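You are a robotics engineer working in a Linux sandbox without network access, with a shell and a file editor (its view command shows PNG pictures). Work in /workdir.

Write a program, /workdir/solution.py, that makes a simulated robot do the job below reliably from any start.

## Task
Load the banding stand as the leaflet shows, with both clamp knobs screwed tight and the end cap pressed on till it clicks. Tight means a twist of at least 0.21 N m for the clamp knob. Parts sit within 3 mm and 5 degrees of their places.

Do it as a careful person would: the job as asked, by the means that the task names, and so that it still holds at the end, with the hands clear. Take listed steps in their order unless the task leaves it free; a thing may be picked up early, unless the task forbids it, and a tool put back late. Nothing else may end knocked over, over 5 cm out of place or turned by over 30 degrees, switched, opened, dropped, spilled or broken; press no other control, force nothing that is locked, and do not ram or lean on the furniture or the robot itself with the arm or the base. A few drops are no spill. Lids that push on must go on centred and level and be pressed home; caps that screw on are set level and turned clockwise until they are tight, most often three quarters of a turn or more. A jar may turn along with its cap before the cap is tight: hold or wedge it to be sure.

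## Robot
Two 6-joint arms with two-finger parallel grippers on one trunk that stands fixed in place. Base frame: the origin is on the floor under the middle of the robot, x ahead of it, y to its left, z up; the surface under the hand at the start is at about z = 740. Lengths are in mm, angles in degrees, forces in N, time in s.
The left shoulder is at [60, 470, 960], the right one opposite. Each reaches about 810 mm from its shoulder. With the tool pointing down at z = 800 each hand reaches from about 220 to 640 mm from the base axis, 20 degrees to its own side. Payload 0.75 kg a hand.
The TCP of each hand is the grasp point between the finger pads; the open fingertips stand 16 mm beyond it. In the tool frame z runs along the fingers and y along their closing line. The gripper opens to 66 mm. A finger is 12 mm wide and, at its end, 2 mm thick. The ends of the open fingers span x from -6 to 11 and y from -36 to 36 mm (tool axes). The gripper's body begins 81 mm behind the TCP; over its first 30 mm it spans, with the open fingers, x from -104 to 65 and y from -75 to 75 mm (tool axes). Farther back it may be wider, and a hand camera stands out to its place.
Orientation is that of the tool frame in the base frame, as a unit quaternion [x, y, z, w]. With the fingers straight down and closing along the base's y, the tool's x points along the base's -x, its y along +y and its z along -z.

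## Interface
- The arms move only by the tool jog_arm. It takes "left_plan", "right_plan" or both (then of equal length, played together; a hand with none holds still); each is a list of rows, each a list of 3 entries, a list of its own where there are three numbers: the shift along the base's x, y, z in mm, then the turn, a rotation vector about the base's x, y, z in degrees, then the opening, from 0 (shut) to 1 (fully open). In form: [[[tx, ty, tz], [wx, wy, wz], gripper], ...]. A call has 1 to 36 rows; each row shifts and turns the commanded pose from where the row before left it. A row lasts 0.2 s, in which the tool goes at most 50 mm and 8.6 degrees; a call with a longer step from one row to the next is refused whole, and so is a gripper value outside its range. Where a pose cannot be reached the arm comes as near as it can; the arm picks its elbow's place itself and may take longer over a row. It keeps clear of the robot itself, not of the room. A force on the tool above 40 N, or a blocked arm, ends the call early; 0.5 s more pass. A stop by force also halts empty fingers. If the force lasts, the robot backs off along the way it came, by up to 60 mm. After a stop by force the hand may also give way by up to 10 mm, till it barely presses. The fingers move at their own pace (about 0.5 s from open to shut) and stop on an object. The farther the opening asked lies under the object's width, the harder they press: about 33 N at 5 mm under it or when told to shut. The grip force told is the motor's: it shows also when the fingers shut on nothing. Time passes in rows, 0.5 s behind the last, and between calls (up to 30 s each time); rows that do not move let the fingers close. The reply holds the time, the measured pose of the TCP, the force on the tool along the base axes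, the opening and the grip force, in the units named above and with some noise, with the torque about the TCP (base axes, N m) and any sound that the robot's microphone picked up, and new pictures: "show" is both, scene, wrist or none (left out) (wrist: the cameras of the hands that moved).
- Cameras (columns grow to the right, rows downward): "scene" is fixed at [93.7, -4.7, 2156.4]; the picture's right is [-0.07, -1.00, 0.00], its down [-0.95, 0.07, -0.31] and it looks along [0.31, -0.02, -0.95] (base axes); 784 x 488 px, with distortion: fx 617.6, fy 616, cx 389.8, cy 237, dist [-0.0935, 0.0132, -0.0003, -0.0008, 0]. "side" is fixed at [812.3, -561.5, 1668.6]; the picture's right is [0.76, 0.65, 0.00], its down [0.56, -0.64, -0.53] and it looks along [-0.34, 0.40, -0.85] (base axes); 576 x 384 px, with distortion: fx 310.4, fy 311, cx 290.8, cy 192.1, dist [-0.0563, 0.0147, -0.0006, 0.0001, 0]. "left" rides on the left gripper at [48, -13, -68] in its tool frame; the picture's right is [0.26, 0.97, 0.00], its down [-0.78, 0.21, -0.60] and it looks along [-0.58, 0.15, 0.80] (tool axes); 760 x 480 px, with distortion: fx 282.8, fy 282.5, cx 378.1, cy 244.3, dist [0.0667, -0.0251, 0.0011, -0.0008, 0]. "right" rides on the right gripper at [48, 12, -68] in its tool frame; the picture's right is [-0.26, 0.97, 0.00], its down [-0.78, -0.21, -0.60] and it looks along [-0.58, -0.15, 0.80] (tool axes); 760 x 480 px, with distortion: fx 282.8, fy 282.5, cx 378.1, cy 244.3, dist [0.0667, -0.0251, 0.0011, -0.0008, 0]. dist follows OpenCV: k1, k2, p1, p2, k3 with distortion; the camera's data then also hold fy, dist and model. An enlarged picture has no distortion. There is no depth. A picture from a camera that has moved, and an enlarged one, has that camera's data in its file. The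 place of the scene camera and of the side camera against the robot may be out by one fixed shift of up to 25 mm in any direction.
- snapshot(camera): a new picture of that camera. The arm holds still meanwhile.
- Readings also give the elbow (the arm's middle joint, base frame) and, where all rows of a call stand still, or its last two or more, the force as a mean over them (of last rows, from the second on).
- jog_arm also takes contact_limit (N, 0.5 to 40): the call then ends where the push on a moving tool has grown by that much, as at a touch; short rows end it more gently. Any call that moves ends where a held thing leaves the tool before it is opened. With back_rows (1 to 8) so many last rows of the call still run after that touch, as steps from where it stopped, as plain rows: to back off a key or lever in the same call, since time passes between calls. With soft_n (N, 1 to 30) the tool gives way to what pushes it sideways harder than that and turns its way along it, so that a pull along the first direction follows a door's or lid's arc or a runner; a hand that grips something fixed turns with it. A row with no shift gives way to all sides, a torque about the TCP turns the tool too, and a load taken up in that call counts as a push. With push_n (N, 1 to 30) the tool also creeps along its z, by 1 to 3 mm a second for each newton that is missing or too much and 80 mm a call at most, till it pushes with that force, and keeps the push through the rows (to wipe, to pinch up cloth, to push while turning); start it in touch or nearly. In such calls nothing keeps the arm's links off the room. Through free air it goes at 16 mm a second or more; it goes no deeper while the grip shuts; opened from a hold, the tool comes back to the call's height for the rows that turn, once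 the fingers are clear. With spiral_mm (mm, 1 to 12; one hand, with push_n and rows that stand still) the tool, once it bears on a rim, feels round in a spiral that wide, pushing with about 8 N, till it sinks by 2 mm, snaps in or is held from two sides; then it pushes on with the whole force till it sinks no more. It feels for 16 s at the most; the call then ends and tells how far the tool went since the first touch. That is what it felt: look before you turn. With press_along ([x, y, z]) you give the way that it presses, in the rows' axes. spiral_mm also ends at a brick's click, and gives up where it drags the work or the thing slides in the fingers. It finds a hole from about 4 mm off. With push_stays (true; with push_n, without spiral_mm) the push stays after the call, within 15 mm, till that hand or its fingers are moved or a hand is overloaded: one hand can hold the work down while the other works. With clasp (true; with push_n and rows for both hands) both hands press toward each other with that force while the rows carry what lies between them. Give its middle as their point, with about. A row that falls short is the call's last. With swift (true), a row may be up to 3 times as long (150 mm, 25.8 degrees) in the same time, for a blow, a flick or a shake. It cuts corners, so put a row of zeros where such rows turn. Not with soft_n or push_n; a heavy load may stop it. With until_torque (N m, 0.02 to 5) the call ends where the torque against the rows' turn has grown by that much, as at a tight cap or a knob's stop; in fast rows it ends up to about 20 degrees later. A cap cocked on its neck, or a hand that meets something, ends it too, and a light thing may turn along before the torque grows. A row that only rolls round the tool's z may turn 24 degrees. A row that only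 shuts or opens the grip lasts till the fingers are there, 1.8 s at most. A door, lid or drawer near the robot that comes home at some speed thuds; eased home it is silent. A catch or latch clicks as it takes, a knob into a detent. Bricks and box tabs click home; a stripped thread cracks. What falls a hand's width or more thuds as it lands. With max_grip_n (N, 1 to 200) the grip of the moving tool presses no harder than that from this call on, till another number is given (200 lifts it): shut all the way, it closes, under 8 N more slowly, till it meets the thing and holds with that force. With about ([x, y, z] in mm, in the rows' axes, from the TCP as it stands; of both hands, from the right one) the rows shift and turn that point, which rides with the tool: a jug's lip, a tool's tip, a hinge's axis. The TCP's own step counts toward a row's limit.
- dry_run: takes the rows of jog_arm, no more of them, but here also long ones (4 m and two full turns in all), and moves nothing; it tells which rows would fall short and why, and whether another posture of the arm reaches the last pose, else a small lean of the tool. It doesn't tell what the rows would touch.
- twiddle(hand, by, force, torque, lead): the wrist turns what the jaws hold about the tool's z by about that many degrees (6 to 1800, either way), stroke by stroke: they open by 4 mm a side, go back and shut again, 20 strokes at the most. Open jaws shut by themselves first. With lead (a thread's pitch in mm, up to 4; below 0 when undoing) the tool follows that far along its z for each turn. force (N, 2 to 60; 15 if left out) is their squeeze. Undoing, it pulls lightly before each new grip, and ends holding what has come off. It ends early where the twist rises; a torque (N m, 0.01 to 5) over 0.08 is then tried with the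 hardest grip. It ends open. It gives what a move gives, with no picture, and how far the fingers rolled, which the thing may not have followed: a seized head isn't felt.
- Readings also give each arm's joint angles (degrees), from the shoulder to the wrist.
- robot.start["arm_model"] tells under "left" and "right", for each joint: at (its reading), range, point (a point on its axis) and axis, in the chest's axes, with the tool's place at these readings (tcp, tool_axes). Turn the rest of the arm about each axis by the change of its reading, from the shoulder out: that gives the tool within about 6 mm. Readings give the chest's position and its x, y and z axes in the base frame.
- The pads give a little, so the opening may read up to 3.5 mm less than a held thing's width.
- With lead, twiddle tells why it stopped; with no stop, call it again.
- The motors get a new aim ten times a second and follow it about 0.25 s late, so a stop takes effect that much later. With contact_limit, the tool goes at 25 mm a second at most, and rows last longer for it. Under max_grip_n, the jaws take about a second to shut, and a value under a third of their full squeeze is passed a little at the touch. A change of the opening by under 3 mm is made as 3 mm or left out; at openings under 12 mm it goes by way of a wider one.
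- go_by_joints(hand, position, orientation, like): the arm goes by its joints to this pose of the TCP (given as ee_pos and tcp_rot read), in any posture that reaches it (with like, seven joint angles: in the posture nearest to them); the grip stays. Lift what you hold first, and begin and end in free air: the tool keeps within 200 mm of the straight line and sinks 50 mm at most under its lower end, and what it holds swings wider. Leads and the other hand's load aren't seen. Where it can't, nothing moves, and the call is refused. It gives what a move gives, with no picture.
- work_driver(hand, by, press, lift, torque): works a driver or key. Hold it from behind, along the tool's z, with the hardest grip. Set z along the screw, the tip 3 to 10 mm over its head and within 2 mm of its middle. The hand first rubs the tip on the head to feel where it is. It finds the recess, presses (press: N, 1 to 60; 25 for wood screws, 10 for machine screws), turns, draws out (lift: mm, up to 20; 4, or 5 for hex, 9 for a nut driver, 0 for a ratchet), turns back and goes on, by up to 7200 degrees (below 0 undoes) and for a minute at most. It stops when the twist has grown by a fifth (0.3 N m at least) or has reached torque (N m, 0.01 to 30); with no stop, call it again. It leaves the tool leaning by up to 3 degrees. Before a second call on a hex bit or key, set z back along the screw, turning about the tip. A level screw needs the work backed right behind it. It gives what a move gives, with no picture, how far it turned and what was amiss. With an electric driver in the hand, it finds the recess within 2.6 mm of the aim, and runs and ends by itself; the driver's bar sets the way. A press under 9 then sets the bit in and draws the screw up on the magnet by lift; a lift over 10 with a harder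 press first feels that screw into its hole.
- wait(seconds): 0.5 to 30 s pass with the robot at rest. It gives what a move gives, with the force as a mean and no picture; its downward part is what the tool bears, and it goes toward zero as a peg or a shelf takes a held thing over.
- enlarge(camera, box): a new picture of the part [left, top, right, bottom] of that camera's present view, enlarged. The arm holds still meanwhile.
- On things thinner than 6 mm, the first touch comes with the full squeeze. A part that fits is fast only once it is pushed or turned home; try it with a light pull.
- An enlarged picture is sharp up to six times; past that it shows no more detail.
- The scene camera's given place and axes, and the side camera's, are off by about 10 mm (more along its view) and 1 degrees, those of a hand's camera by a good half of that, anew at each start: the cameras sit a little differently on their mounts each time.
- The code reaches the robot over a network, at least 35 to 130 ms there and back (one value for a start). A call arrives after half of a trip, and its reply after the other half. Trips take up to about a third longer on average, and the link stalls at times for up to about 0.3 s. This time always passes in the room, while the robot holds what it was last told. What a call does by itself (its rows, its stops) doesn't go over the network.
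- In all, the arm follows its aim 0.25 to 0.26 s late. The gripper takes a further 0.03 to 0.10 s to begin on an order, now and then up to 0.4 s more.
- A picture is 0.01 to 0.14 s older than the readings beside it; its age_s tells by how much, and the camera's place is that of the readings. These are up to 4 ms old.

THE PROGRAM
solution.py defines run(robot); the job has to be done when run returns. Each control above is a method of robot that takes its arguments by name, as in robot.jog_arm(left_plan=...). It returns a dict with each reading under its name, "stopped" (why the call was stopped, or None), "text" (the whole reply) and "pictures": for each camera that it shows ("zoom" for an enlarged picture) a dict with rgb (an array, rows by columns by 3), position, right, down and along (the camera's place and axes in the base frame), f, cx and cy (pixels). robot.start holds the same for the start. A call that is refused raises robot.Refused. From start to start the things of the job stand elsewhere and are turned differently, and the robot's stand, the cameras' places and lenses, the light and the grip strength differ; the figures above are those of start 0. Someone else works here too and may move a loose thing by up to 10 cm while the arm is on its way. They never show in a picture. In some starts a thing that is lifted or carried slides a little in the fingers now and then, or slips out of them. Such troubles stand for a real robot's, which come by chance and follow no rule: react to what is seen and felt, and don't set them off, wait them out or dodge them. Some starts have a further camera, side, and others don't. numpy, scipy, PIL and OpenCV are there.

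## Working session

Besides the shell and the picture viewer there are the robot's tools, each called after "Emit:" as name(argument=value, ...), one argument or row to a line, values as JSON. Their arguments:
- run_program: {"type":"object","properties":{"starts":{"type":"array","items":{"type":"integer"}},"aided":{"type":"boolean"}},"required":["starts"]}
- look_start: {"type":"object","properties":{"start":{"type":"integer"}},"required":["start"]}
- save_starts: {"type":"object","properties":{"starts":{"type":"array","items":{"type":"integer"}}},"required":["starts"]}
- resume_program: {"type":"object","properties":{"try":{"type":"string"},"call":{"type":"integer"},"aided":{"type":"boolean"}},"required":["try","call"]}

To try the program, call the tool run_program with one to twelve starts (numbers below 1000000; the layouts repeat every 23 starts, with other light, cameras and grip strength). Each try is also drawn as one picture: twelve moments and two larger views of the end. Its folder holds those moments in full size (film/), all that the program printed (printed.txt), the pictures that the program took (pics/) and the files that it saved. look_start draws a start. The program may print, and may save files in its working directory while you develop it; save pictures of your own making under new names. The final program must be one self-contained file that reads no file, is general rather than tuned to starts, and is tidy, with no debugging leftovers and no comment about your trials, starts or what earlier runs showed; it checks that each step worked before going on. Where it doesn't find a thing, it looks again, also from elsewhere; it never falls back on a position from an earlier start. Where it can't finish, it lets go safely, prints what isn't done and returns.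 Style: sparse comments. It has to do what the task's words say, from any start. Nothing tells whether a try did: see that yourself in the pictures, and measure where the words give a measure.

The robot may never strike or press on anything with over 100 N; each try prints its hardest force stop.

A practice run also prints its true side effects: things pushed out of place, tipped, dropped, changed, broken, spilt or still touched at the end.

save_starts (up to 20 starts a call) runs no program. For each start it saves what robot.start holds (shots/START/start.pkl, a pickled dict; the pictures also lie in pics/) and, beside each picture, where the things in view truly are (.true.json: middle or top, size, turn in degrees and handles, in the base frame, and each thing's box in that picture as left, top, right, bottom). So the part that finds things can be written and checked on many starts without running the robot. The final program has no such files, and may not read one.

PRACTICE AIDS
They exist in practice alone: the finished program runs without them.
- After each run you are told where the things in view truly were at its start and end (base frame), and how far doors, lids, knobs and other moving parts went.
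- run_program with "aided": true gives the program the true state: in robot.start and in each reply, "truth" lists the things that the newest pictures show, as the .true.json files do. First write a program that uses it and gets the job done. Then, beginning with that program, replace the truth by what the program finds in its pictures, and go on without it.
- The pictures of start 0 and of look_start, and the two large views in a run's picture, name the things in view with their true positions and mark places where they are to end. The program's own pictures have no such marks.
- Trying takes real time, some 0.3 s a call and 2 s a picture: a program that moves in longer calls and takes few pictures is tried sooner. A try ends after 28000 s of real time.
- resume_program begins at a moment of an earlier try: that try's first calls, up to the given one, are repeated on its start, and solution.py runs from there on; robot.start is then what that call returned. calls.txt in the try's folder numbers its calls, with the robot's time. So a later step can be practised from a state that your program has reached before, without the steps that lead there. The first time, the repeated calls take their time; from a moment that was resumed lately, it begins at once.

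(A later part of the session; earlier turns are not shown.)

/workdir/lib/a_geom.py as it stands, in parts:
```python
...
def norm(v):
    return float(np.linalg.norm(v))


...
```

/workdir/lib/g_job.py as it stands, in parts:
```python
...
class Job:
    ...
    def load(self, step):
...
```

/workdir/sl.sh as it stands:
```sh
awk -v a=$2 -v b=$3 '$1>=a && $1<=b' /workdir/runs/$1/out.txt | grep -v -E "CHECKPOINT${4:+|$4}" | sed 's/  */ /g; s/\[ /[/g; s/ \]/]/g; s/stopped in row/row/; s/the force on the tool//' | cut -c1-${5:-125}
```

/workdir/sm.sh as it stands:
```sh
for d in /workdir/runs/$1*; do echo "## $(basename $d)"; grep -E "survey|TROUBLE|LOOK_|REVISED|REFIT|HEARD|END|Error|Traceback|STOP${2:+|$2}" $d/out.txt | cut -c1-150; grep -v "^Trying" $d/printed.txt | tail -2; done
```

Emit:
run_program(
  starts=[1,4,6,8,9,10,11],
  aided=true,
)

```text
start 1: the program ran to its end; ended at 1195 s after 729 calls; force stops 0; side effects: none; picture: runs/021_start1/film.png
truly, at the start (base frame, mm): stand base middle [516.0, -26.0, 813.0], turned -93.0 degrees; brake disc middle [474.0, 207.0, 752.0], turned -93.0 degrees; yellow hub middle [533.0, -388.0, 760.0], turned 61.0 degrees; bundling film reel middle [640.0, 365.0, 795.0], turned -165.0 degrees; blue hub middle [479.0, 297.0, 760.0], turned -93.0 degrees; guide roller middle [564.0, 202.0, 798.0], turned -93.0 degrees; spacer sleeve middle [447.0, -214.0, 763.0], turned -78.0 degrees; green hub middle [464.0, 404.0, 764.0], turned -33.0 degrees; paper band roll middle [551.0, -253.0, 763.0], turned -150.0 degrees; keeper disc middle [433.0, -484.0, 750.0], turned 28.0 degrees; clamp knob middle [569.0, 292.0, 755.0], turned 87.0 degrees; clamp knob middle [396.0, -262.0, 753.0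], turned 123.0 degrees; end cap middle [442.0, -410.0, 755.0], turned 2.0 degrees; hub board middle [488.0, -345.0, 753.0], turned -93.0 degrees
truly, at the end (base frame, mm): stand base middle [515.0, -26.0, 813.0], turned -93.0 degrees; brake disc middle [521.0, 74.0, 758.0], turned -175.0 degrees; yellow hub middle [521.0, 74.0, 774.0], turned 125.0 degrees; bundling film reel middle [521.0, 74.0, 820.0], turned 153.0 degrees; blue hub middle [521.0, 75.0, 866.0], turned -147.0 degrees; guide roller middle [515.0, -25.0, 804.0], turned -126.0 degrees; spacer sleeve middle [509.0, -125.0, 769.0], turned -27.0 degrees; green hub middle [509.0, -125.0, 800.0], turned -127.0 degrees; paper band roll middle [510.0, -125.0, 807.0], turned -122.0 degrees; keeper disc middle [509.0, -125.0, 826.0], turned 158.0 degrees; clamp knob middle [521.0, 74.0, 885.0], turned -73.0 degrees; clamp knob middle [509.0, -125.0, 837.0], turned -157.0 degrees; end cap middle [515.0, -26.0, 862.0], turned 112.0 degrees; hub board middle [488.0, -345.0, 753.0], turned -93.0 degrees; hub board middle [524.0, 294.0, 753.0], turned -93.0 degrees
Trying again: the brake disc is not where it was.
Trying again: the yellow hub slipped out of the fingers.
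The stand is loaded, the end cap has clicked and both knobs are tight.

start 4: the program ran to its end; ended at 1264 s after 769 calls; force stops 0; side effects: none; picture: runs/021_start4/film.png
truly, at the start (base frame, mm): stand base middle [526.0, -133.0, 813.0], turned -95.0 degrees; brake disc middle [500.0, 107.0, 752.0], turned -94.0 degrees; yellow hub middle [411.0, -545.0, 760.0], turned -18.0 degrees; bundling film reel middle [659.0, 316.0, 795.0], turned 11.0 degrees; blue hub middle [506.0, 197.0, 760.0], turned -94.0 degrees; guide roller middle [590.0, 101.0, 798.0], turned -94.0 degrees; spacer sleeve middle [487.0, -573.0, 763.0], turned 10.0 degrees; green hub middle [520.0, 339.0, 762.0], turned -32.0 degrees; paper band roll middle [558.0, -533.0, 763.0], turned -162.0 degrees; keeper disc middle [414.0, -408.0, 752.0], turned 98.0 degrees; clamp knob middle [596.0, 191.0, 755.0], turned 86.0 degrees; clamp knob middle [416.0, -326.0, 755.0], turned -69.0 degrees; end cap middle [565.0, -403.0, 755.0], turned 87.0 degrees; hub board middle [489.0, -451.0, 753.0], turned -95.0 degrees; hub board middle [551.0, 194.0, 753.0], turned -94.0 degrees
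truly, at the end (base frame, mm): stand base middle [520.0, -129.0, 813.0], turned -93.0 degrees; brake disc middle [524.0, -30.0, 758.0], turned -162.0 degrees; yellow hub middle [525.0, -30.0, 774.0], turned -86.0 degrees; bundling film reel middle [525.0, -30.0, 820.0], turned -56.0 degrees; blue hub middle [524.0, -30.0, 866.0], turned -28.0 degrees; guide roller middle [519.0, -129.0, 804.0], turned -144.0 degrees; spacer sleeve middle [515.0, -230.0, 769.0], turned 64.0 degrees; green hub middle [515.0, -229.0, 800.0], turned 180.0 degrees; paper band roll middle [515.0, -228.0, 807.0], turned -119.0 degrees; keeper disc middle [515.0, -229.0, 826.0], turned 60.0 degrees; clamp knob middle [524.0, -29.0, 885.0], turned -73.0 degrees; clamp knob middle [515.0, -229.0, 837.0], turned 139.0 degrees; end cap middle [520.0, -129.0, 862.0], turned 127.0 degrees; hub board middle [489.0, -451.0, 753.0], turned -95.0 degrees
The stand is loaded, the end cap has clicked and both knobs are tight.

start 6: the program ran to its end; ended at 1375 s after 833 calls; force stops 0; side effects: none; picture: runs/021_start6/film.png
truly, at the start (base frame, mm): stand base middle [521.0, -177.0, 813.0], turned -168.0 degrees; brake disc middle [504.0, 124.0, 752.0], turned -94.0 degrees; yellow hub middle [521.0, -577.0, 760.0], turned 65.0 degrees; bundling film reel middle [628.0, 296.0, 798.0], turned 95.0 degrees; blue hub middle [510.0, 213.0, 760.0], turned -94.0 degrees; guide roller middle [594.0, 118.0, 798.0], turned -94.0 degrees; spacer sleeve middle [507.0, -351.0, 763.0], turned 108.0 degrees; green hub middle [483.0, 296.0, 764.0], turned 89.0 degrees; paper band roll middle [493.0, -458.0, 761.0], turned -43.0 degrees; keeper disc middle [624.0, -404.0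, 752.0], turned -112.0 degrees; clamp knob middle [600.0, 207.0, 755.0], turned 86.0 degrees; clamp knob middle [628.0, -309.0, 752.0], turned -6.0 degrees; end cap middle [582.0, -325.0, 755.0], turned -111.0 degrees; hub board middle [555.0, 210.0, 753.0], turned -94.0 degrees; hub board middle [591.0, -450.0, 753.0], turned -87.0 degrees
truly, at the end (base frame, mm): stand base middle [520.0, -177.0, 813.0], turned -168.0 degrees; brake disc middle [618.0, -156.0, 758.0], turned -175.0 degrees; yellow hub middle [618.0, -156.0, 774.0], turned 55.0 degrees; bundling film reel middle [617.0, -156.0, 820.0], turned 0.0 degrees; blue hub middle [617.0, -156.0, 866.0], turned -172.0 degrees; guide roller middle [520.0, -177.0, 804.0], turned -156.0 degrees; spacer sleeve middle [423.0, -199.0, 769.0], turned 165.0 degrees; green hub middle [422.0, -199.0, 800.0], turned 8.0 degrees; paper band roll middle [422.0, -198.0, 807.0], turned -6.0 degrees; keeper disc middle [423.0, -198.0, 826.0], turned -102.0 degrees; clamp knob middle [618.0, -156.0, 885.0], turned -102.0 degrees; clamp knob middle [422.0, -199.0, 837.0], turned -48.0 degrees; end cap middle [520.0, -177.0, 862.0], turned -115.0 degrees
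Trying again: the clamp knob is not where it was let go.
The stand is loaded, the end cap has clicked and both knobs are tight.

start 8: the program ran to its end; ended at 1381 s after 851 calls; force stops 1, the hardest at 40 N; side effects: none; picture: runs/021_start8/film.png
truly, at the start (base frame, mm): stand base middle [482.0, -96.0, 813.0], turned 9.0 degrees; brake disc middle [485.0, 180.0, 752.0], turned -91.0 degrees; yellow hub middle [477.0, -491.0, 760.0], turned -177.0 degrees; bundling film reel middle [577.0, 359.0, 798.0], turned -91.0 degrees; blue hub middle [486.0, 270.0, 760.0], turned -91.0 degrees; guide roller middle [575.0, 179.0, 798.0], turned -91.0 degrees; spacer sleeve middle [634.0, -409.0, 750.0], turned 89.0 degrees; green hub middle [462.0, 409.0, 762.0], turned -146.0 degrees; paper band roll middle [562.0, -514.0, 763.0], turned -22.0 degrees; keeper disc middle [429.0, -356.0, 752.0], turned -36.0 degrees; clamp knob middle [640.0, 399.0, 747.0], turned 101.0 degrees; clamp knob middle [548.0, -357.0, 755.0], turned -22.0 degrees; end cap middle [639.0, -367.0, 747.0], turned -56.0 degrees; hub board middle [519.0, -385.0, 753.0], turned -91.0 degrees; hub board middle [531.0, 269.0, 753.0], turned -91.0 degrees
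truly, at the end (base frame, mm): stand base middle [482.0, -96.0, 813.0], turned 9.0 degrees; brake disc middle [383.0, -111.0, 758.0], turned 173.0 degrees; yellow hub middle [383.0, -111.0, 774.0], turned -157.0 degrees; bundling film reel middle [384.0, -111.0, 820.0], turned -101.0 degrees; blue hub middle [383.0, -111.0, 866.0], turned 179.0 degrees; guide roller middle [482.0, -95.0, 804.0], turned -49.0 degrees; spacer sleeve middle [581.0, -80.0, 769.0], turned 16.0 degrees; green hub middle [581.0, -80.0, 800.0], turned 12.0 degrees; paper band roll middle [581.0, -81.0, 807.0], turned 24.0 degrees; keeper disc middle [581.0, -80.0, 826.0], turned -179.0 degrees; clamp knob middle [383.0, -111.0, 885.0], turned -115.0 degrees; clamp knob middle [581.0, -80.0, 837.0], turned -105.0 degrees; end cap middle [482.0, -96.0, 862.0], turned -18.0 degrees; hub board middle [520.0, -385.0, 753.0], turned -91.0 degrees; hub board middle [531.0, 270.0, 753.0], turned -91.0 degrees
Trying again: the brake disc is not where it was.
The stand is loaded, the end cap has clicked and both knobs are tight.

start 9: the program ran to its end; ended at 1480 s after 915 calls; force stops 1, the hardest at 40 N; side effects: none; picture: runs/021_start9/film.png
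truly, at the start (base frame, mm): stand base middle [502.0, -215.0, 813.0], turned 2.0 degrees; brake disc middle [500.0, 91.0, 752.0], turned -83.0 degrees; yellow hub middle [504.0, -460.0, 760.0], turned -137.0 degrees; bundling film reel middle [604.0, 278.0, 798.0], turned 172.0 degrees; blue hub middle [489.0, 180.0, 760.0], turned -83.0 degrees; guide roller middle [589.0, 102.0, 798.0], turned -83.0 degrees; spacer sleeve middle [677.0, -476.0, 755.0], turned -11.0 degrees; green hub middle [457.0, 327.0, 761.0], turned 65.0 degrees; paper band roll middle [584.0, -546.0, 763.0], turned -61.0 degrees; keeper disc middle [455.0, -336.0, 749.0], turned -141.0 degrees; clamp knob middle [578.0, 191.0, 755.0], turned 97.0 degrees; clamp knob middle [543.0, -321.0, 753.0], turned -35.0 degrees; end cap middle [649.0, -390.0, 755.0], turned -9.0 degrees; hub board middle [571.0, -456.0, 753.0], turned -86.0 degrees; hub board middle [533.0, 185.0, 753.0], turned -83.0 degrees
truly, at the end (base frame, mm): stand base middle [494.0, -228.0, 813.0], turned -3.0 degrees; brake disc middle [395.0, -223.0, 758.0], turned 172.0 degrees; yellow hub middle [395.0, -223.0, 774.0], turned -133.0 degrees; bundling film reel middle [395.0, -223.0, 820.0], turned 106.0 degrees; blue hub middle [394.0, -223.0, 866.0], turned -134.0 degrees; guide roller middle [494.0, -228.0, 804.0], turned -136.0 degrees; spacer sleeve middle [594.0, -233.0, 769.0], turned 33.0 degrees; green hub middle [594.0, -233.0, 800.0], turned -57.0 degrees; paper band roll middle [593.0, -234.0, 807.0], turned -8.0 degrees; keeper disc middle [594.0, -233.0, 826.0], turned 60.0 degrees; clamp knob middle [394.0, -223.0, 885.0], turned -165.0 degrees; clamp knob middle [594.0, -233.0, 837.0], turned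 -144.0 degrees; end cap middle [494.0, -228.0, 862.0], turned 25.0 degrees; hub board middle [571.0, -456.0, 753.0], turned -86.0 degrees
Trying again: the green hub is not where it was.
Trying again: the arm was stopped on its way.
The stand is loaded, the end cap has clicked and both knobs are tight.

start 10: the program ran to its end; ended at 1617 s after 974 calls; force stops 1, the hardest at 40 N; side effects: none; picture: runs/021_start10/film.png
truly, at the start (base frame, mm): stand base middle [485.0, -157.0, 813.0], turned -179.0 degrees; brake disc middle [485.0, 100.0, 752.0], turned -87.0 degrees; yellow hub middle [465.0, -498.0, 760.0], turned 126.0 degrees; bundling film reel middle [620.0, 323.0, 795.0], turned 51.0 degrees; blue hub middle [480.0, 190.0, 760.0], turned -87.0 degrees; guide roller middle [574.0, 105.0, 798.0], turned -87.0 degrees; spacer sleeve middle [580.0, -292.0, 750.0], turned 0.0 degrees; green hub middle [436.0, 317.0, 764.0], turned -109.0 degrees; paper band roll middle [607.0, -581.0, 762.0], turned 85.0 degrees; keeper disc middle [438.0, -388.0, 749.0], turned 92.0 degrees; clamp knob middle [570.0, 195.0, 755.0], turned 93.0 degrees; clamp knob middle [649.0, -386.0, 747.0], turned -137.0 degrees; end cap middle [536.0, -323.0, 755.0], turned -177.0 degrees; hub board middle [525.0, 192.0, 753.0], turned -87.0 degrees; hub board middle [544.0, -448.0, 753.0], turned -88.0 degrees
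truly, at the end (base frame, mm): stand base middle [483.0, -160.0, 813.0], turned -179.0 degrees; yellow hub middle [583.0, -159.0, 774.0], turned 101.0 degrees; bundling film reel middle [584.0, -158.0, 820.0], turned -74.0 degrees; blue hub middle [583.0, -159.0, 866.0], turned -168.0 degrees; guide roller middle [483.0, -159.0, 804.0], turned -126.0 degrees; spacer sleeve middle [383.0, -161.0, 769.0], turned -55.0 degrees; green hub middle [383.0, -161.0, 800.0], turned -50.0 degrees; paper band roll middle [384.0, -161.0, 807.0], turned -166.0 degrees; keeper disc middle [383.0, -161.0, 826.0], turned 150.0 degrees; clamp knob middle [583.0, -158.0, 885.0], turned -91.0 degrees; clamp knob middle [383.0, -161.0, 837.0], turned 22.0 degrees; end cap middle [483.0, -160.0, 862.0], turned -106.0 degrees; hub board middle [544.0, -448.0, 753.0], turned -88.0 degrees
Trying again: the blue hub is not where it was.
Trying again: the clamp knob does not go onto its post.
The stand is loaded, the end cap has clicked and both knobs are tight.

start 11: the program ran to its end; ended at 1290 s after 806 calls; force stops 0; side effects: none; picture: runs/021_start11/film.png
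truly, at the start (base frame, mm): stand base middle [518.0, -158.0, 813.0], turned -178.0 degrees; brake disc middle [562.0, 160.0, 752.0], turned -83.0 degrees; yellow hub middle [455.0, -515.0, 760.0], turned -10.0 degrees; bundling film reel middle [666.0, 348.0, 798.0], turned 69.0 degrees; blue hub middle [550.0, 250.0, 760.0], turned -83.0 degrees; guide roller middle [651.0, 172.0, 798.0], turned -83.0 degrees; spacer sleeve middle [607.0, -369.0, 763.0], turned 83.0 degrees; green hub middle [489.0, 375.0, 763.0], turned -76.0 degrees; paper band roll middle [612.0, -521.0, 763.0], turned -113.0 degrees; keeper disc middle [519.0, -359.0, 752.0], turned 111.0 degrees; clamp knob middle [640.0, 261.0, 755.0], turned 97.0 degrees; clamp knob middle [633.0, -309.0, 755.0], turned 83.0 degrees; end cap middle [600.0, -435.0, 755.0], turned -130.0 degrees; hub board middle [543.0, -414.0, 753.0], turned -93.0 degrees
truly, at the end (base frame, mm): stand base middle [518.0, -157.0, 813.0], turned -178.0 degrees; brake disc middle [618.0, -154.0, 758.0], turned 170.0 degrees; yellow hub middle [618.0, -155.0, 774.0], turned -32.0 degrees; bundling film reel middle [618.0, -154.0, 820.0], turned -3.0 degrees; blue hub middle [617.0, -154.0, 866.0], turned 128.0 degrees; guide roller middle [518.0, -158.0, 804.0], turned -132.0 degrees; spacer sleeve middle [418.0, -160.0, 769.0], turned 116.0 degrees; green hub middle [418.0, -160.0, 800.0], turned 101.0 degrees; paper band roll middle [418.0, -160.0, 807.0], turned -3.0 degrees; keeper disc middle [418.0, -160.0, 826.0], turned 151.0 degrees; clamp knob middle [618.0, -154.0, 885.0], turned -128.0 degrees; clamp knob middle [418.0, -160.0, 837.0], turned -9.0 degrees; end cap middle [518.0, -157.0, 862.0], turned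 -110.0 degrees; hub board middle [543.0, -414.0, 753.0], turned -93.0 degrees
Trying again: the spacer sleeve slipped out of the fingers.
The stand is loaded, the end cap has clicked and both knobs are tight.
```

```bash
cd /workdir && bash sm.sh 021 | cut -c1-170
```

```text
## 021_start1
57 survey []
85 TROUBLE the brake disc is not where it was
92 LOOK_FOR brake disc 230 3 0.89 (array([464.9, 237.1, 752.1]), 0)
98 LOOK_FOR brake disc 130 3 0.85 (array([465. , 237.2, 752.1]), 0)
171 HEARD thud
171 STOP stopped in row 15 (right hand): the held thing left the tool; the commanded pose is now the measured
171 TROUBLE the yellow hub slipped out of the fingers
180 LOOK_FOR yellow hub 230 3 0.91 (array([ 377.8, -114.1,  752.2]), 0)
186 LOOK_FOR yellow hub 130 3 0.81 (array([ 377.4, -114. ,  752.4]), 0)
369 HEARD snap
729 END t 1194.8 cpu 71
The stand is loaded, the end cap has clicked and both knobs are tight.
## 021_start10
57 survey ['spacer sleeve']
64 LOOK_FOR spacer sleeve 130 3 0.27 (array([245.7, 493.3, 751.2]), 87)
70 LOOK_FOR spacer sleeve 130 3 0.26 (array([272.3, 503.6, 750.9]), 90)
76 LOOK_FOR spacer sleeve 130 3 0.22 (array([264.3, 509.8, 750.8]), 95)
83 LOOK_ON_POST 3 0.24 (array([-0. , -0.7, 11.7]), 4)
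127 REVISED ['spacer sleeve']
133 LOOK_FOR spacer sleeve 130 3 0.51 (array([ 577.2, -294.5,  751.7]), 90)
374 TROUBLE the blue hub is not where it was
382 LOOK_FOR blue hub 230 3 0.44 (array([378. ,  35.4, 752.1]), 0)
388 LOOK_FOR blue hub 130 3 0.37 (array([377.9,  35.6, 752.5]), 0)
442 REVISED []
494 HEARD snap
523 REFIT 1.8071940585259827
540 STOP stopped in row 3 (right hand): the force on the tool passed its limit at 40 N (the readings are from
570 TROUBLE the clamp knob does not go onto its post
584 LOOK_FOR clamp knob 230 3 0.66 (array([325. , -55. , 747.6]), 0)
590 LOOK_FOR clamp knob 130 3 0.81 (array([324.8, -55.1, 747.8]), 0)
974 END t 1617.4 cpu 123
The stand is loaded, the end cap has clicked and both knobs are tight.
## 021_start11
57 survey []
64 STOP stopped in row 5 (right hand): the held thing left the tool; the commanded pose is now the measured 
64 TROUBLE the spacer sleeve slipped out of the fingers
73 LOOK_FOR spacer sleeve 230 3 0.73 (array([ 610.7, -363.8,  763. ]), 0)
79 LOOK_FOR spacer sleeve 130 3 0.71 (array([ 610.5, -363.6,  763.2]), 0)
385 HEARD snap
806 END t 1290.0 cpu 80
The stand is loaded, the end cap has clicked and both knobs are tight.
## 021_start4
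57 survey []
333 HEARD snap
769 END t 1263.5 cpu 76
The stand is loaded, the end cap has clicked and both knobs are tight.
## 021_start6
57 survey []
369 HEARD snap
425 TROUBLE the clamp knob is not where it was let go
432 LOOK_ON_POST 3 0.7 (array([5.7, 7.9, 5.2]), 36)
833 END t 1375.1 cpu 91
The stand is loaded, the end cap has clicked and both knobs are tight.
## 021_start8
57 survey ['clamp knob']
63 LOOK_FOR clamp knob 130 3 0.29 (array([ 621.1, -420.1,  755.4]), 92)
69 LOOK_FOR clamp knob 130 3 0.33 (array([ 624.7, -420.5,  755.6]), 87)
74 LOOK_FOR clamp knob 130 2 0.25 (array([705.9, 121.3, 755.5]), 90)
102 TROUBLE the brake disc is not where it was
109 LOOK_FOR brake disc 230 3 0.9 (array([531.2, 198.2, 752.1]), 0)
115 LOOK_FOR brake disc 130 3 0.9 (array([531.1, 198.3, 752.3]), 0)
213 REFIT 0.3127621082559567
342 HEARD snap
661 LOOK_ON_POST 3 0.06 (array([-13.1,   3.3,  -5.2]), 2)
705 REVISED ['clamp knob']
712 LOOK_FOR clamp knob 130 3 0.75 (array([635.8, 396.1, 748.7]), 1)
728 STOP stopped in row 3 (left hand): the force on the tool passed its limit at 40 N (the readings are from 
851 END t 1381.4 cpu 100
The stand is loaded, the end cap has clicked and both knobs are tight.
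## 021_start9
57 survey ['spacer sleeve']
63 LOOK_FOR spacer sleeve 130 3 0.63 (array([ 680.5, -475.9,  756.5]), 1)
113 TROUBLE the green hub is not where it was
120 LOOK_FOR green hub 230 3 0.77 (array([502.9, 385.6, 756. ]), 0)
126 LOOK_FOR green hub 130 3 0.72 (array([502.8, 385.9, 756.3]), 0)
390 HEARD snap
445 STOP stopped in row 3 (right hand): the force on the tool passed its limit at 40 N (the readings are from
445 TROUBLE the arm was stopped on its way
507 REVISED []
915 END t 1480.1 cpu 109
The stand is loaded, the end cap has clicked and both knobs are tight.
```

```bash
cd /workdir && bash sl.sh 021_start9 412 450 "^[0-9]* confirm 0" 130; echo; bash sl.sh 021_start8 716 735 "^[0-9]* confirm 0" 130
```

```text
412 home 0 [-0.7 -0.6 0.7]
413 home 1 [0.4 -0.4 0.2]
414 lower 0.0 [0.7 1.4 2.7] [-2. -0.3 4.3] 28.8
414 entry [1.2 1.1 -1.2]
415 entered [1. 1.3 -1.3] [11.6 6.2 -2.7]
416 confirm clamp knob 0.82 [-0.7 -0.2 0.9] 0.2 [100, 98]
416 knob_offset [1.6 2.2 -1.4] [11.6 6.2 -2.7]
417 viewpoint [0. 0. 0.] 1.28
419 confirm clamp knob 0.8 [0.4 0. -0.5] 0.3 [100, 97]
419 confirm 0.71 [-0.2 -1.4 0.4] 0.0 [99, 100]
420 confirm tip 0.6 [-0.2 -0. -0.] 0.0 [100, 96]
421 home 0 [0. 1.4 -0.4]
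422 home 1 [-0.2 0.5 -1.4]
423 lower 0.0 [1.9 0.7 2.] [1.9 1.8 1.5] 28.8
423 entry [1.9 1.3 -2.]
424 entered [1.9 1.5 -2.1] [4.9 1.2 -1.7]
425 confirm clamp knob 0.8 [-0.5 0. 0.2] 0.3 [100, 96]
425 knob_offset [2. 2. -1.9] [4.9 1.2 -1.7]
426 viewpoint [0. 0. 0.] 1.28
428 confirm clamp knob 0.8 [0.4 0. -0.4] 0.5 [100, 95]
428 confirm 0.73 [0.1 -0.9 0.2] 0.0 [100, 94]
429 confirm tip 0.63 [-0.3 0.3 0.] 0.0 [100, 94]
430 home 0 [-0.2 -0.4 -0.7]
431 lower 0.0 [1.2 0.3 3.] [-2.2 -1.9 5.9] 28.7
431 entry [1.1 -0.1 -1.]
432 entered [1.2 0.5 -1.] [5.1 1.7 -1.1]
433 confirm clamp knob 0.81 [-0.5 -0. 0.7] 0.3 [100, 96]
433 knob_offset [1.5 1.3 -1.2] [5.1 1.7 -1.1]
434 viewpoint [0. 0. 0.] 1.28
436 confirm clamp knob 0.83 [0.2 0.1 -0.3] 0.1 [100, 96]
436 confirm 0.71 [-0.4 0.2 -0.] 0.0 [100, 96]
437 confirm tip 0.61 [-0.2 0.4 0.1] 0.0 [100, 95]
438 home 0 [0.1 0.9 -0.8]
439 home 1 [0.7 1.3 0.6]
440 home 2 [-0.1 0.8 1.1]
441 lower 0.0 [-0.1 -0.2 2.9] [-1.7 -0.2 4.6] 28.7
441 entry [-0.1 0.6 -1.1]
442 entered [2. 3.4 -1.] [8.1 3.5 -0.5]
443 confirm clamp knob 0.81 [0.8 -0.1 1.] 0.4 [100, 96]
443 knob_offset [2.1 3.4 -2.2] [8.1 3.5 -0.5]
444 viewpoint [0. 0. 0.] 1.28
445 STOP row 3 (right hand):  passed its limit at 40 N (the readings are from
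445 TROUBLE the arm was stopped on its way
449 lower 0.0 [0.3 2.2 1.2] [-3.3 -2.8 3.6] 28.8

716 confirm clamp knob 0.68 [-0.1 0.3 0.1] 0.0 [100, 96, 54, 57]
717 close_in [-0. -0.6 -0.9] [-3.7 0.4 1.5]
718 width 30.4 31.4
720 confirm clamp knob 0.79 [-2.4 0.3 2.3] 1.4 [100, 97]
720 viewpoint [0. 0. 0.] 1.29
722 confirm clamp knob 0.83 [-0.3 0.1 0.5] 0.5 [100, 96]
722 confirm 0.69 [0.1 0.9 -0.3] 0.0 [100, 96]
723 confirm tip 0.65 [-0.7 0.1 -0.1] 0.0 [100, 97]
724 home 0 [-1.1 -0.7 0.7]
725 home 1 [-1. 1. -3.8]
726 home 2 [0.9 -0.5 1.7]
727 home 3 [0.3 0.3 1.]
728 STOP row 3 (left hand):  passed its limit at 40 N (the readings are from 
728 lower 0.0 [0.8 -1.4 2.4] [0.6 -1.1 0.3] 30.0
728 entry [1.2 -1.1 -1.6]
729 entered [-0. -1. 4.8] [5. -7.7 0.3]
730 confirm clamp knob 0.8 [-0.8 -0. 0.3] 0.6 [100, 95]
730 knob_offset [0.3 -1.9 5.] [5. -7.7 0.3]
731 viewpoint [0. 0. 0.] 1.29
733 confirm clamp knob 0.81 [-0.3 0. 0.4] 0.3 [100, 96]
733 confirm 0.66 [-1.2 0.9 -0.2] 0.0 [100, 96]
734 confirm tip 0.64 [0.7 -1.2 -0.] 0.0 [65, 100]
735 home 0 [0.6 -0.7 0.5]
```

```bash
cd /workdir && bash sl.sh 021_start10 498 575 "^[0-9]* confirm 0" 130; cat tt.py | head -30; cat cases.py
```

```text
498 confirm clamp knob 0.89 [0.2 0.2 0.] 0.0 [100, 96, 41, 61]
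500 confirm clamp knob 0.83 [-0.2 -0.3 0.1] 0.0 [100, 96, 43, 47]
501 close_in [0.3 0.7 0.2] [-4.4 -0.9 2.2]
502 width 30.8 31.4
504 confirm clamp knob 0.79 [-0.9 -0.3 0.7] 0.4 [100, 97]
504 viewpoint [0. 0. 0.] 1.29
506 confirm clamp knob 0.8 [-0.1 -0.1 0.2] 0.3 [100, 96]
506 confirm 0.74 [-0.2 -0.1 0.1] 0.0 [100, 96]
507 confirm tip 0.7 [-0.2 -0.3 -0.] 0.0 [100, 96]
508 home 0 [-0. 0. 0.3]
509 lower 0.0 [0.8 0.7 2.7] [-0.7 -0.4 5.7] 28.7
509 entry [0.8 0.8 -1.3]
510 entered [1.4 1.5 -1.] [1.4 1.2 2.8]
511 confirm clamp knob 0.83 [-5.1 0. 2.4] 0.7 [37, 100]
511 knob_offset [3.4 7. -1.1] [1.4 1.2 2.8]
512 viewpoint [0. 0. 0.] 1.28
514 confirm clamp knob 0.88 [-0.3 -0.1 0.4] 0.3 [100, 96]
514 confirm 0.75 [0. 0. 0.] 0.0 [100, 96]
515 confirm tip 0.71 [-0.2 -0.2 -0.1] 0.0 [100, 96]
516 home 0 [0.4 0.4 1.6]
517 lower 0.0 [0.6 0.9 2.2] [-1.4 -1.8 6.5] 28.7
517 entry [1. 1.4 -1.8]
518 entered [0.9 1.2 -1.6] [3. 1.9 -1.5]
519 confirm clamp knob 0.83 [-0.7 -0.1 0.2] 4.7 [100, 96]
519 knob_offset [0.8 1.4 -1.6] [3. 1.9 -1.5]
521 confirm clamp knob 0.88 [-0.1 0. 0.4] 0.8 [100, 96]
521 knob_offset [-0.3 -4.7 -3.2] [-7.2 -10.9 3.5]
523 REFIT 1.8071940585259827
523 viewpoint [0. 0. 0.] 1.27
525 confirm clamp knob 0.86 [-0.1 -0. 0.1] 0.2 [100, 96]
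525 confirm 0.7 [-0.1 -0.8 -0.1] 0.0 [100, 96]
526 confirm tip 0.7 [0. 0.7 0.1] 0.0 [100, 96]
527 home 0 [-0.1 0.3 -0.2]
528 lower 0.0 [0.4 0.3 2.5] [-1.3 0. 4.4] 28.7
528 entry [0.4 0.6 -1.4]
529 entered [0.8 0.9 -1.4] [1.5 2.2 2.2]
530 confirm clamp knob 0.85 [0.2 0.1 -0.3] 0.2 [100, 95]
530 knob_offset [0.5 0.9 -1.2] [1.5 2.2 2.2]
532 confirm clamp knob 0.91 [-0.2 -0.1 0.3] 0.2 [100, 96]
532 knob_offset [1.8 -3.3 -1.6] [-3.4 -5.3 2.9]
534 viewpoint [0. 0. 0.] 1.27
536 confirm clamp knob 0.89 [0. 0. -0.1] 0.2 [100, 96]
536 confirm 0.69 [-0.3 -0.1 -0.2] 0.0 [100, 96]
537 confirm tip 0.71 [0.2 0.8 0.1] 0.0 [100, 96]
538 home 0 [0.8 0.5 0.2]
539 home 1 [0.4 0.2 0.1]
540 STOP row 3 (right hand):  passed its limit at 40 N (the readings are from
540 lower 0.0 [1.5 -0.4 1.9] [0.8 1.1 1.7] 28.7
540 entry [2. -0.2 -2.1]
541 entered [1.8 -0.5 0.2] [1.3 0.9 -1.8]
542 confirm clamp knob 0.81 [-0.4 -0. 0.4] 0.7 [100, 96]
542 knob_offset [2.3 -0.3 0.1] [1.3 0.9 -1.8]
543 viewpoint [0. 0. 0.] 1.27
545 confirm clamp knob 0.88 [-0. -0. 0.1] 0.2 [100, 96]
545 confirm 0.7 [-0.3 -0.2 0.] 0.0 [100, 96]
546 confirm tip 0.7 [0.1 0.5 0.1] 0.0 [100, 96]
547 home 0 [2.2 -0.1 2.]
548 home 1 [2.1 -0.1 1.6]
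549 home 2 [0.8 -0.1 0.5]
550 lower 0.0 [1.1 0.4 2.7] [-0.2 1.1 5.3] 28.7
550 entry [2. 0.4 -1.2]
551 entered [2. 0.4 -1.1] [1.8 1.8 2.6]
552 confirm clamp knob 0.88 [-1. -0.1 1.] 4.8 [100, 95]
552 knob_offset [2.8 0.5 -1.5] [1.8 1.8 2.6]
553 viewpoint [0. 0. 0.] 1.27
555 confirm clamp knob 0.89 [-0. -0.1 0.1] 0.3 [100, 96]
555 confirm 0.71 [-0.4 0.3 -0.1] 0.0 [100, 96]
556 confirm tip 0.69 [0.1 0.5 0.1] 0.0 [100, 96]
557 home 0 [0.5 -0.4 1.]
558 lower 0.0 [0.8 0.9 2.9] [-1.2 0. 5.] 28.7
558 entry [1.4 0.6 -1.]
559 entered [0.9 1.8 -0.8] [1.1 0.8 -0.1]
560 confirm clamp knob 0.87 [-0. 0. 0.] 0.1 [100, 96]
560 knob_offset [1. 1.9 -0.8] [1.1 0.8 -0.1]
561 viewpoint [0. 0. 0.] 1.27
563 confirm clamp knob 0.86 [-0. -0. 0.1] 0.2 [100, 96]
563 confirm 0.7 [0.2 0.2 0.1] 0.0 [100, 96]
564 confirm tip 0.7 [0.1 0.5 0.1] 0.0 [100, 96]
565 home 0 [0.5 1. -0.1]
566 home 1 [0.6 -0.5 0.8]
567 home 2 [-0.3 0.6 0.3]
568 lower 0.0 [1. 0.8 2.4] [-1.4 -0.6 6.2] 28.7
568 entry [0.9 1.5 -1.5]
569 entered [1.6 1.8 -1.4] [2.1 2. 3.9]
570 confirm clamp knob 0.87 [0.1 0. -0.1] 0.2 [100, 96]
570 knob_offset [1.4 1.8 -1.3] [2.1 2. 3.9]
570 TROUBLE the clamp knob does not go onto its post
574 lower 0.0 [-0.4 0.3 0.] [-2.4 -5.8 1.5] 28.7
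import sys,glob,pickle,numpy as np
d,a,b=sys.argv[1],int(sys.argv[2]),int(sys.argv[3]); seen=set(); out=[]
for f in sorted(glob.glob(f'/workdir/runs/{d}/log/*.pkl')):
    n=int(f[-8:-4])
    if a<=n<=b:
        e=pickle.load(open(f,'rb'))[2]
        T={"%d,%d,%d/%s"%(*t['centre'],t.get('tilt')) for t in e.get('truth',[]) if any(w in t['name'] for w in sys.argv[4:])}
        if T-seen: out.append(f"{n}: "+' '.join(sorted(T-seen)))
        if T: seen=T
print(' | '.join(out[:40]), '...' if len(out)>40 else '')
from dev import *
import dev
def state(d,n):
    """job as of the last checkpoint before call n"""
    dev._R=Replay('runs/'+d)
    ck=max(k for k in (int(os.path.basename(f)[2:-4]) for f in glob.glob(f'runs/{d}/ck*.pkl')) if k<=max(n,70))
    return restore(d,ck)[0]
def view_at(job,d,n):
    nm,k,e=load(f'runs/{d}/log/{n:04d}.pkl'); arm=job.arms[k['camera']=='right']
    for m in range(n,0,-1):
        r=pickle.load(open(f'runs/{d}/log/{m:04d}.pkl','rb'))[2]
        if 'left_width' in r: arm.note(r); break
    return View(arm,list(e['pictures'].values())[0])
def looks(d,a,b): return [n for n in range(a,b+1) if pickle.load(open(f'runs/{d}/log/{n:04d}.pkl','rb'))[0]=='snapshot']
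```

```bash
cd /workdir && cat > t13.py <<'EOF'
import sys,glob,pickle,numpy as np,re
def ent(d,n): return pickle.load(open(f'runs/{d}/log/{n:04d}.pkl','rb'))
for dd in sorted(sum([glob.glob(f'runs/{a}*') for a in sys.argv[1:]],[])):
    d=dd[5:]; print('##',d)
    for l in open(dd+'/out.txt'):
        if 'knob_offset' in l:
            n=int(l.split()[0]); T=ent(d,n)[2].get('truth',[])
            st=[t for t in T if 'stand' in t['name']]; ks=[t for t in T if 'knob' in t['name'] and t['centre'][2]>830]
            s=''
            if st:
                c=np.array(st[0]['centre']); y=np.radians(st[0]['yaw'])
                posts=[c[:2]+sg*100*np.array([np.cos(y),np.sin(y)]) for sg in (1,-1)]
                hubs=[np.array(t['centre'][:2]) for t in T if t['name'] in ('keeper disc','blue hub','green hub','paper band roll','bundling film reel')]
                for k in ks:
                    kc=np.array(k['centre']); 
                    if kc[2] in (837,885): continue
                    near=[h for h in hubs if np.linalg.norm(h-kc[:2])<30]
                    s+=f" true off {np.round(kc[:2]-np.mean(near,0),1) if near else None} z{kc[2]:.0f} tilt {k.get('tilt')} stand {c[:2]} {st[0]['yaw']}"
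            print(re.sub(r'\s+',' ',l.strip().replace('knob_offset','')),s)
EOF
python t13.py 021 | sed 's/\[ /[/g; s/  */ /g; s/\. /, /g; s/\.\]/]/g'
```

```text
## 021_start1
389 [1.1 -0.2 -2, ] [0.8 0.4 3.1] true off [-0.7 -1, ] z844 tilt 0 stand [516, -26] -93.0
391 [0.2 -2, -2.9] [-5.8 -4.6 4.8] true off [-0.7 -1, ] z844 tilt 0 stand [516, -26] -93.0
526 [0.6 -1.5 -2.1] [7.8 -6.5 0.5] true off [0, 0] z892 tilt 0 stand [515, -26] -93.0
528 [-0.6 -1.8 -2.1] [-6.4 4.8 0.4] true off [0, 0] z892 tilt 0 stand [515, -26] -93.0
## 021_start10
511 [3.4 7, -1.1] [1.4 1.2 2.8] true off [2, 5] z845 tilt 0 stand [484, -157] -178.0
519 [0.8 1.4 -1.6] [3, 1.9 -1.5] true off [-0.3 0.3] z845 tilt 5 stand [484, -157] -178.0
521 [-0.3 -4.7 -3.2] [-7.2 -10.9 3.5] true off [-0.3 0.3] z843 tilt 0 stand [484, -157] -178.0
530 [0.5 0.9 -1.2] [1.5 2.2 2.2] true off [-2.3 1.3] z845 tilt 1 stand [484, -157] -178.0
532 [1.8 -3.3 -1.6] [-3.4 -5.3 2.9] true off [4.7 0.3] z845 tilt 1 stand [484, -157] -178.0
542 [2.3 -0.3 0.1] [1.3 0.9 -1.8] true off [0, 0.3] z846 tilt 0 stand [484, -157] -178.0
552 [2.8 0.5 -1.5] [1.8 1.8 2.6] true off [0, 0.3] z845 tilt 5 stand [484, -157] -178.0
560 [1, 1.9 -0.8] [1.1 0.8 -0.1] true off [-3, 1.3] z845 tilt 0 stand [484, -157] -178.0
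570 [1.4 1.8 -1.3] [2.1 2, 3.9] true off [-2, 1.3] z845 tilt 1 stand [484, -157] -178.0
606 [0.7 -0.1 -1.7] [1.1 1.2 3.2] true off [-0.3 0.3] z844 tilt 0 stand [483, -157] -178.0
608 [-1.9 -1.8 -2.5] [-4.4 -4.9 2.6] true off [-0.3 0.3] z843 tilt 0 stand [483, -157] -178.0
766 [1, 0, -1.4] [4.5 2.2 1.8] true off [0, -0.5] z892 tilt 0 stand [483, -157] -178.0
768 [0.6 -1.1 -1.6] [-5.3 -4.2 1.7] true off [0, -0.5] z892 tilt 0 stand [483, -157] -178.0
## 021_start11
404 [1.5 -0.2 -1, ] [-2.1 -0.8 6.4] true off [0, 0] z844 tilt 0 stand [517, -158] -178.0
406 [-1.6 -1.7 -1.6] [-7.5 -8.3 5, ] true off [0, 0] z843 tilt 0 stand [517, -158] -178.0
568 [1.8 0, -1, ] [6.9 3.8 1.1] true off [0, 0.5] z892 tilt 0 stand [518, -157] -178.0
570 [2.5 -1.9 -1.1] [-1.5 -2.8 2, ] true off [0, 0.5] z892 tilt 0 stand [518, -157] -178.0
580 [1.5 0.8 -1.4] [2.2 0.8 3.4] true off [0, 0.5] z892 tilt 0 stand [518, -157] -178.0
582 [2, -1.5 -1.3] [-5.5 -4.2 2.2] true off [0, 0.5] z892 tilt 0 stand [518, -157] -178.0
## 021_start4
350 [0.4 -0.1 -1.4] [2.2 1, 2.6] true off [0, -1] z844 tilt 0 stand [526, -133] -95.0
352 [-1.9 -1.2 -2.5] [-6.7 -4.1 3.9] true off [0, -1] z843 tilt 0 stand [526, -133] -95.0
491 [2.3 -1.5 -2, ] [5.2 -4.8 1.4] true off [0.5 -1, ] z892 tilt 0 stand [526, -133] -95.0
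502 [1.6 -1.4 -1.9] [11.5 -11.9 -1.1] true off [0.5 0, ] z892 tilt 0 stand [524, -132] -94.0
510 [1.5 -1.3 -1.3] [11.4 -12.2 -1.1] true off [0.5 0, ] z892 tilt 0 stand [522, -131] -94.0
520 [1.2 -0.9 -2, ] [8.7 -9.9 -0.4] true off [0.5 0, ] z892 tilt 0 stand [522, -130] -94.0
522 [0.9 -1.9 -2, ] [-1.6 0.7 -0.2] true off [0.5 0, ] z892 tilt 0 stand [522, -130] -94.0
## 021_start6
386 [0.1 -0.2 -1.1] [3.9 4, 1.3] true off [0, -0.7] z844 tilt 0 stand [521, -177] -168.0
388 [-3.2 -2.9 -2.5] [-6.4 -6.9 5.1] true off [0, -0.7] z844 tilt 0 stand [521, -177] -168.0
400 [1.3 1.5 -0.6] [2.7 3.6 3.6] true off [-1, 1.3] z845 tilt 0 stand [521, -177] -168.0
409 [7.5 -1.3 -0.6] [2.4 1.7 4.4] true off [4, -1] z845 tilt 3 stand [521, -177] -168.0
419 [1.3 0.9 -1, ] [2.1 0.9 3.4] true off [-3, 1] z845 tilt 0 stand [521, -177] -168.0
421 [0.4 -0.4 -1.6] [-3.8 -5.5 2.1] true off [3, 2] z845 tilt 0 stand [521, -177] -168.0
447 [1.6 -0.4 -1.8] [-1.1 -1.2 4.2] true off [0, -1] z844 tilt 0 stand [520, -177] -168.0
449 [-1.9 -2.2 -2.8] [-6.9 -5.9 3.3] true off [0, -1] z844 tilt 0 stand [520, -177] -168.0
459 [1.4 -0.1 -1.9] [1.6 1.2 4.4] true off [-0.3 -0.7] z844 tilt 0 stand [520, -177] -168.0
461 [-2.2 -1.7 -3.1] [-3, -1.7 4.7] true off [-0.3 -0.7] z843 tilt 0 stand [520, -177] -168.0
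613 [1.6 0.7 -1.8] [6.6 3, 0.3] true off [0.5 0.5] z892 tilt 0 stand [520, -177] -168.0
615 [1.9 -1.2 -2.2] [-4.2 -3.9 -0.7] true off [0.5 0.5] z892 tilt 0 stand [520, -177] -168.0
## 021_start8
363 [1.5 0.3 -1.1] [4.2 2.9 1.9] true off [0, 0.3] z844 tilt 0 stand [482, -96] 9.0
365 [2.3 -0.4 -1.1] [-0.4 -2.4 1.7] true off [0, 0.3] z844 tilt 0 stand [482, -96] 9.0
730 [0.3 -1.9 5, ] [5, -7.7 0.3] true off [-1.5 0, ] z899 tilt 1 stand [482, -96] 9.0
741 [0.7 -1.6 -1.5] [2.9 -4.7 0.4] true off [-0.5 0, ] z892 tilt 0 stand [482, -96] 9.0
743 [0.2 -1.2 -1.4] [-1.8 1.8 -1.6] true off [-0.5 0, ] z892 tilt 0 stand [482, -96] 9.0
## 021_start9
407 [1.2 1.6 -1.4] [4.5 0.7 0.6] true off [0.7 -0.3] z844 tilt 0 stand [502, -215] 2.0
416 [1.6 2.2 -1.4] [11.6 6.2 -2.7] true off [0.7 0, ] z844 tilt 0 stand [502, -215] 2.0
425 [2, 2, -1.9] [4.9 1.2 -1.7] true off [0.7 0, ] z844 tilt 0 stand [502, -216] 1.0
433 [1.5 1.3 -1.2] [5.1 1.7 -1.1] true off [-0.3 -2, ] z845 tilt 0 stand [502, -216] 1.0
443 [2.1 3.4 -2.2] [8.1 3.5 -0.5] true off [-0.3 1, ] z844 tilt 0 stand [501, -217] 1.0
525 [1.1 0.6 -2.7] [6.1 3.7 -1.9] true off [-0.3 1, ] z844 tilt 0 stand [495, -225] -2.0
527 [1.4 -3.8 -2.9] [-7.4 -4.1 1.3] true off [-0.7 1, ] z844 tilt 0 stand [496, -226] -2.0
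538 [1.2 0.2 -1.9] [3.6 2.3 2, ] true off [1, 0] z844 tilt 0 stand [495, -226] -2.0
540 [1.2 -2.4 -3.1] [-10.6 -4.8 2.3] true off [1, 0] z844 tilt 0 stand [495, -226] -2.0
776 [1, -0.5 -1.9] [3, 3, 0.3] true off [-1, 0] z892 tilt 0 stand [494, -228] -3.0
778 [-2, -1.8 -3.1] [-7.5 -5.7 3.2] true off [-1, 0] z892 tilt 0 stand [494, -228] -3.0
```

```bash
cd /workdir && python - <<'EOF'
import pickle
e=pickle.load(open('runs/021_start10/log/0527.pkl','rb'))[2]
print([t for t in e['truth'] if 'knob' in t['name'] or 'keeper' in t['name']])
for d,n in (('021_start10',540),('021_start8',728),('021_start9',445)):
    r=pickle.load(open(f'runs/{d}/log/{n:04d}.pkl','rb'))
    print(r[2]['stopped'], [ [round(x,1) for x in row[0]] for row in list(r[1].values())[0]])
EOF
python tt.py 021_start10 504 610 knob; python tt.py 021_start6 380 462 knob;  python tt.py 021_start9 400 447 knob stand
```

```text
[{'name': 'keeper disc', 'centre': [384.0, -161.0, 826.0], 'size': [58.0, 58.0, 8.0], 'yaw': 151.0, 'tilt': 0, 'foot_top_z': [822.0, 830.0]}, {'name': 'clamp knob', 'centre': [570.0, 195.0, 755.0], 'size': [32.0, 32.0, 15.0], 'yaw': 93.0, 'tilt': 0, 'foot_top_z': [748.0, 763.0]}, {'name': 'clamp knob', 'centre': [381.0, -160.0, 849.0], 'size': [32.0, 32.0, 15.0], 'yaw': -138.0, 'tilt': 1, 'foot_top_z': [841.0, 857.0]}]
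stopped in row 3 (right hand): the force on the tool passed its limit at 40 N (the readings are from after the stop); the commanded pose is now the measured one [[0.5, -0.2, -2.3], [-0.0, 0.0, -2.4], [-0.0, 0.0, -2.4]]
stopped in row 3 (left hand): the force on the tool passed its limit at 40 N (the readings are from after the stop); the commanded pose is now the measured one [[-0.0, 0.1, -2.1], [0.1, 0.0, -2.7], [0.1, 0.0, -2.7]]
stopped in row 3 (right hand): the force on the tool passed its limit at 40 N (the readings are from after the stop); the commanded pose is now the measured one [[-6.3, -10.1, 1.4], [-3.5, -6.0, 18.9], [0.0, 0.0, 0.0]]
504: 570,195,755/0 651,-385,780/0 | 505: 381,-166,885/0 | 508: 384,-161,849/1 | 509: 386,-155,845/0 | 510: 387,-154,845/0 | 512: 387,-154,864/0 | 513: 381,-167,887/1 | 516: 384,-161,851/1 | 517: 384,-160,845/5 | 520: 384,-160,843/0 | 522: 384,-160,844/0 | 523: 384,-160,863/0 | 524: 375,-162,887/1 | 527: 381,-160,849/1 | 528: 382,-159,845/1 | 531: 389,-160,845/1 | 533: 382,-159,845/1 | 534: 382,-159,865/1 | 535: 374,-163,887/1 | 538: 382,-160,850/1 | 539: 382,-160,849/1 | 540: 384,-160,844/0 | 541: 384,-160,846/0 | 543: 385,-159,872/1 | 544: 373,-162,888/1 | 545: 373,-163,888/1 | 547: 383,-161,851/1 | 549: 382,-161,850/1 | 550: 384,-160,845/5 | 553: 384,-161,864/5 | 554: 372,-164,886/1 | 557: 380,-161,850/1 | 558: 381,-160,845/1 | 559: 381,-159,845/0 | 561: 380,-160,865/1 | 562: 371,-164,886/1 | 565: 381,-159,849/1 | 566: 381,-161,850/1 | 567: 380,-160,850/1 | 568: 381,-159,845/1 ...
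380: 411,-199,882/1 600,207,755/0 | 383: 421,-198,848/0 | 384: 422,-197,845/0 | 385: 423,-199,844/0 | 390: 423,-199,863/0 | 391: 411,-194,884/1 | 394: 420,-199,849/0 | 395: 419,-198,848/0 | 396: 420,-199,849/0 | 397: 420,-198,849/0 | 398: 421,-197,845/0 | 399: 422,-197,845/0 | 401: 422,-197,864/0 | 402: 409,-194,883/1 | 405: 421,-199,849/0 | 406: 422,-198,851/0 | 407: 426,-199,846/9 | 408: 427,-199,845/3 | 410: 427,-201,863/3 | 411: 409,-196,884/1 | 414: 420,-197,849/1 | 415: 419,-199,850/1 | 416: 419,-198,850/1 | 417: 420,-197,845/1 | 418: 420,-197,845/0 | 420: 426,-196,845/0 | 422: 426,-195,845/0 | 423: 428,-190,841/35 | 438: 428,-191,841/36 | 439: 428,-191,859/36 | 441: 414,-199,885/1 | 444: 422,-198,848/1 | 445: 423,-199,844/0 | 450: 422,-199,844/0 | 451: 424,-199,864/0 | 452: 415,-198,886/0 | 455: 421,-198,850/1 | 456: 421,-199,850/0 | 457: 422,-199,844/0 | 461: 422,-199,843/0 ...
400: 502,-215,813/0 540,-302,777/38 578,191,755/0 | 401: 597,-223,884/1 | 404: 601,-213,849/0 | 405: 602,-212,844/0 | 408: 603,-211,863/1 | 409: 596,-225,881/1 | 412: 600,-214,849/0 | 413: 600,-214,848/0 | 414: 602,-213,844/0 | 417: 502,-216,813/0 601,-212,865/1 | 418: 597,-230,883/0 | 421: 600,-214,848/0 | 422: 600,-215,847/0 | 423: 602,-214,844/0 | 426: 602,-212,865/1 | 427: 596,-227,883/0 | 430: 600,-217,848/0 | 431: 601,-217,845/0 | 432: 601,-216,845/0 | 434: 602,-216,866/0 | 435: 596,-231,885/0 | 438: 600,-216,848/0 | 439: 600,-216,850/0 | 440: 599,-216,850/0 | 441: 599,-216,845/0 | 442: 501,-217,813/0 601,-214,844/0 | 444: 501,-219,813/0 601,-218,844/0 | 445: 496,-225,813/0 595,-228,844/0 | 446: 595,-229,886/1 | 447: 326,-91,775/3 
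```

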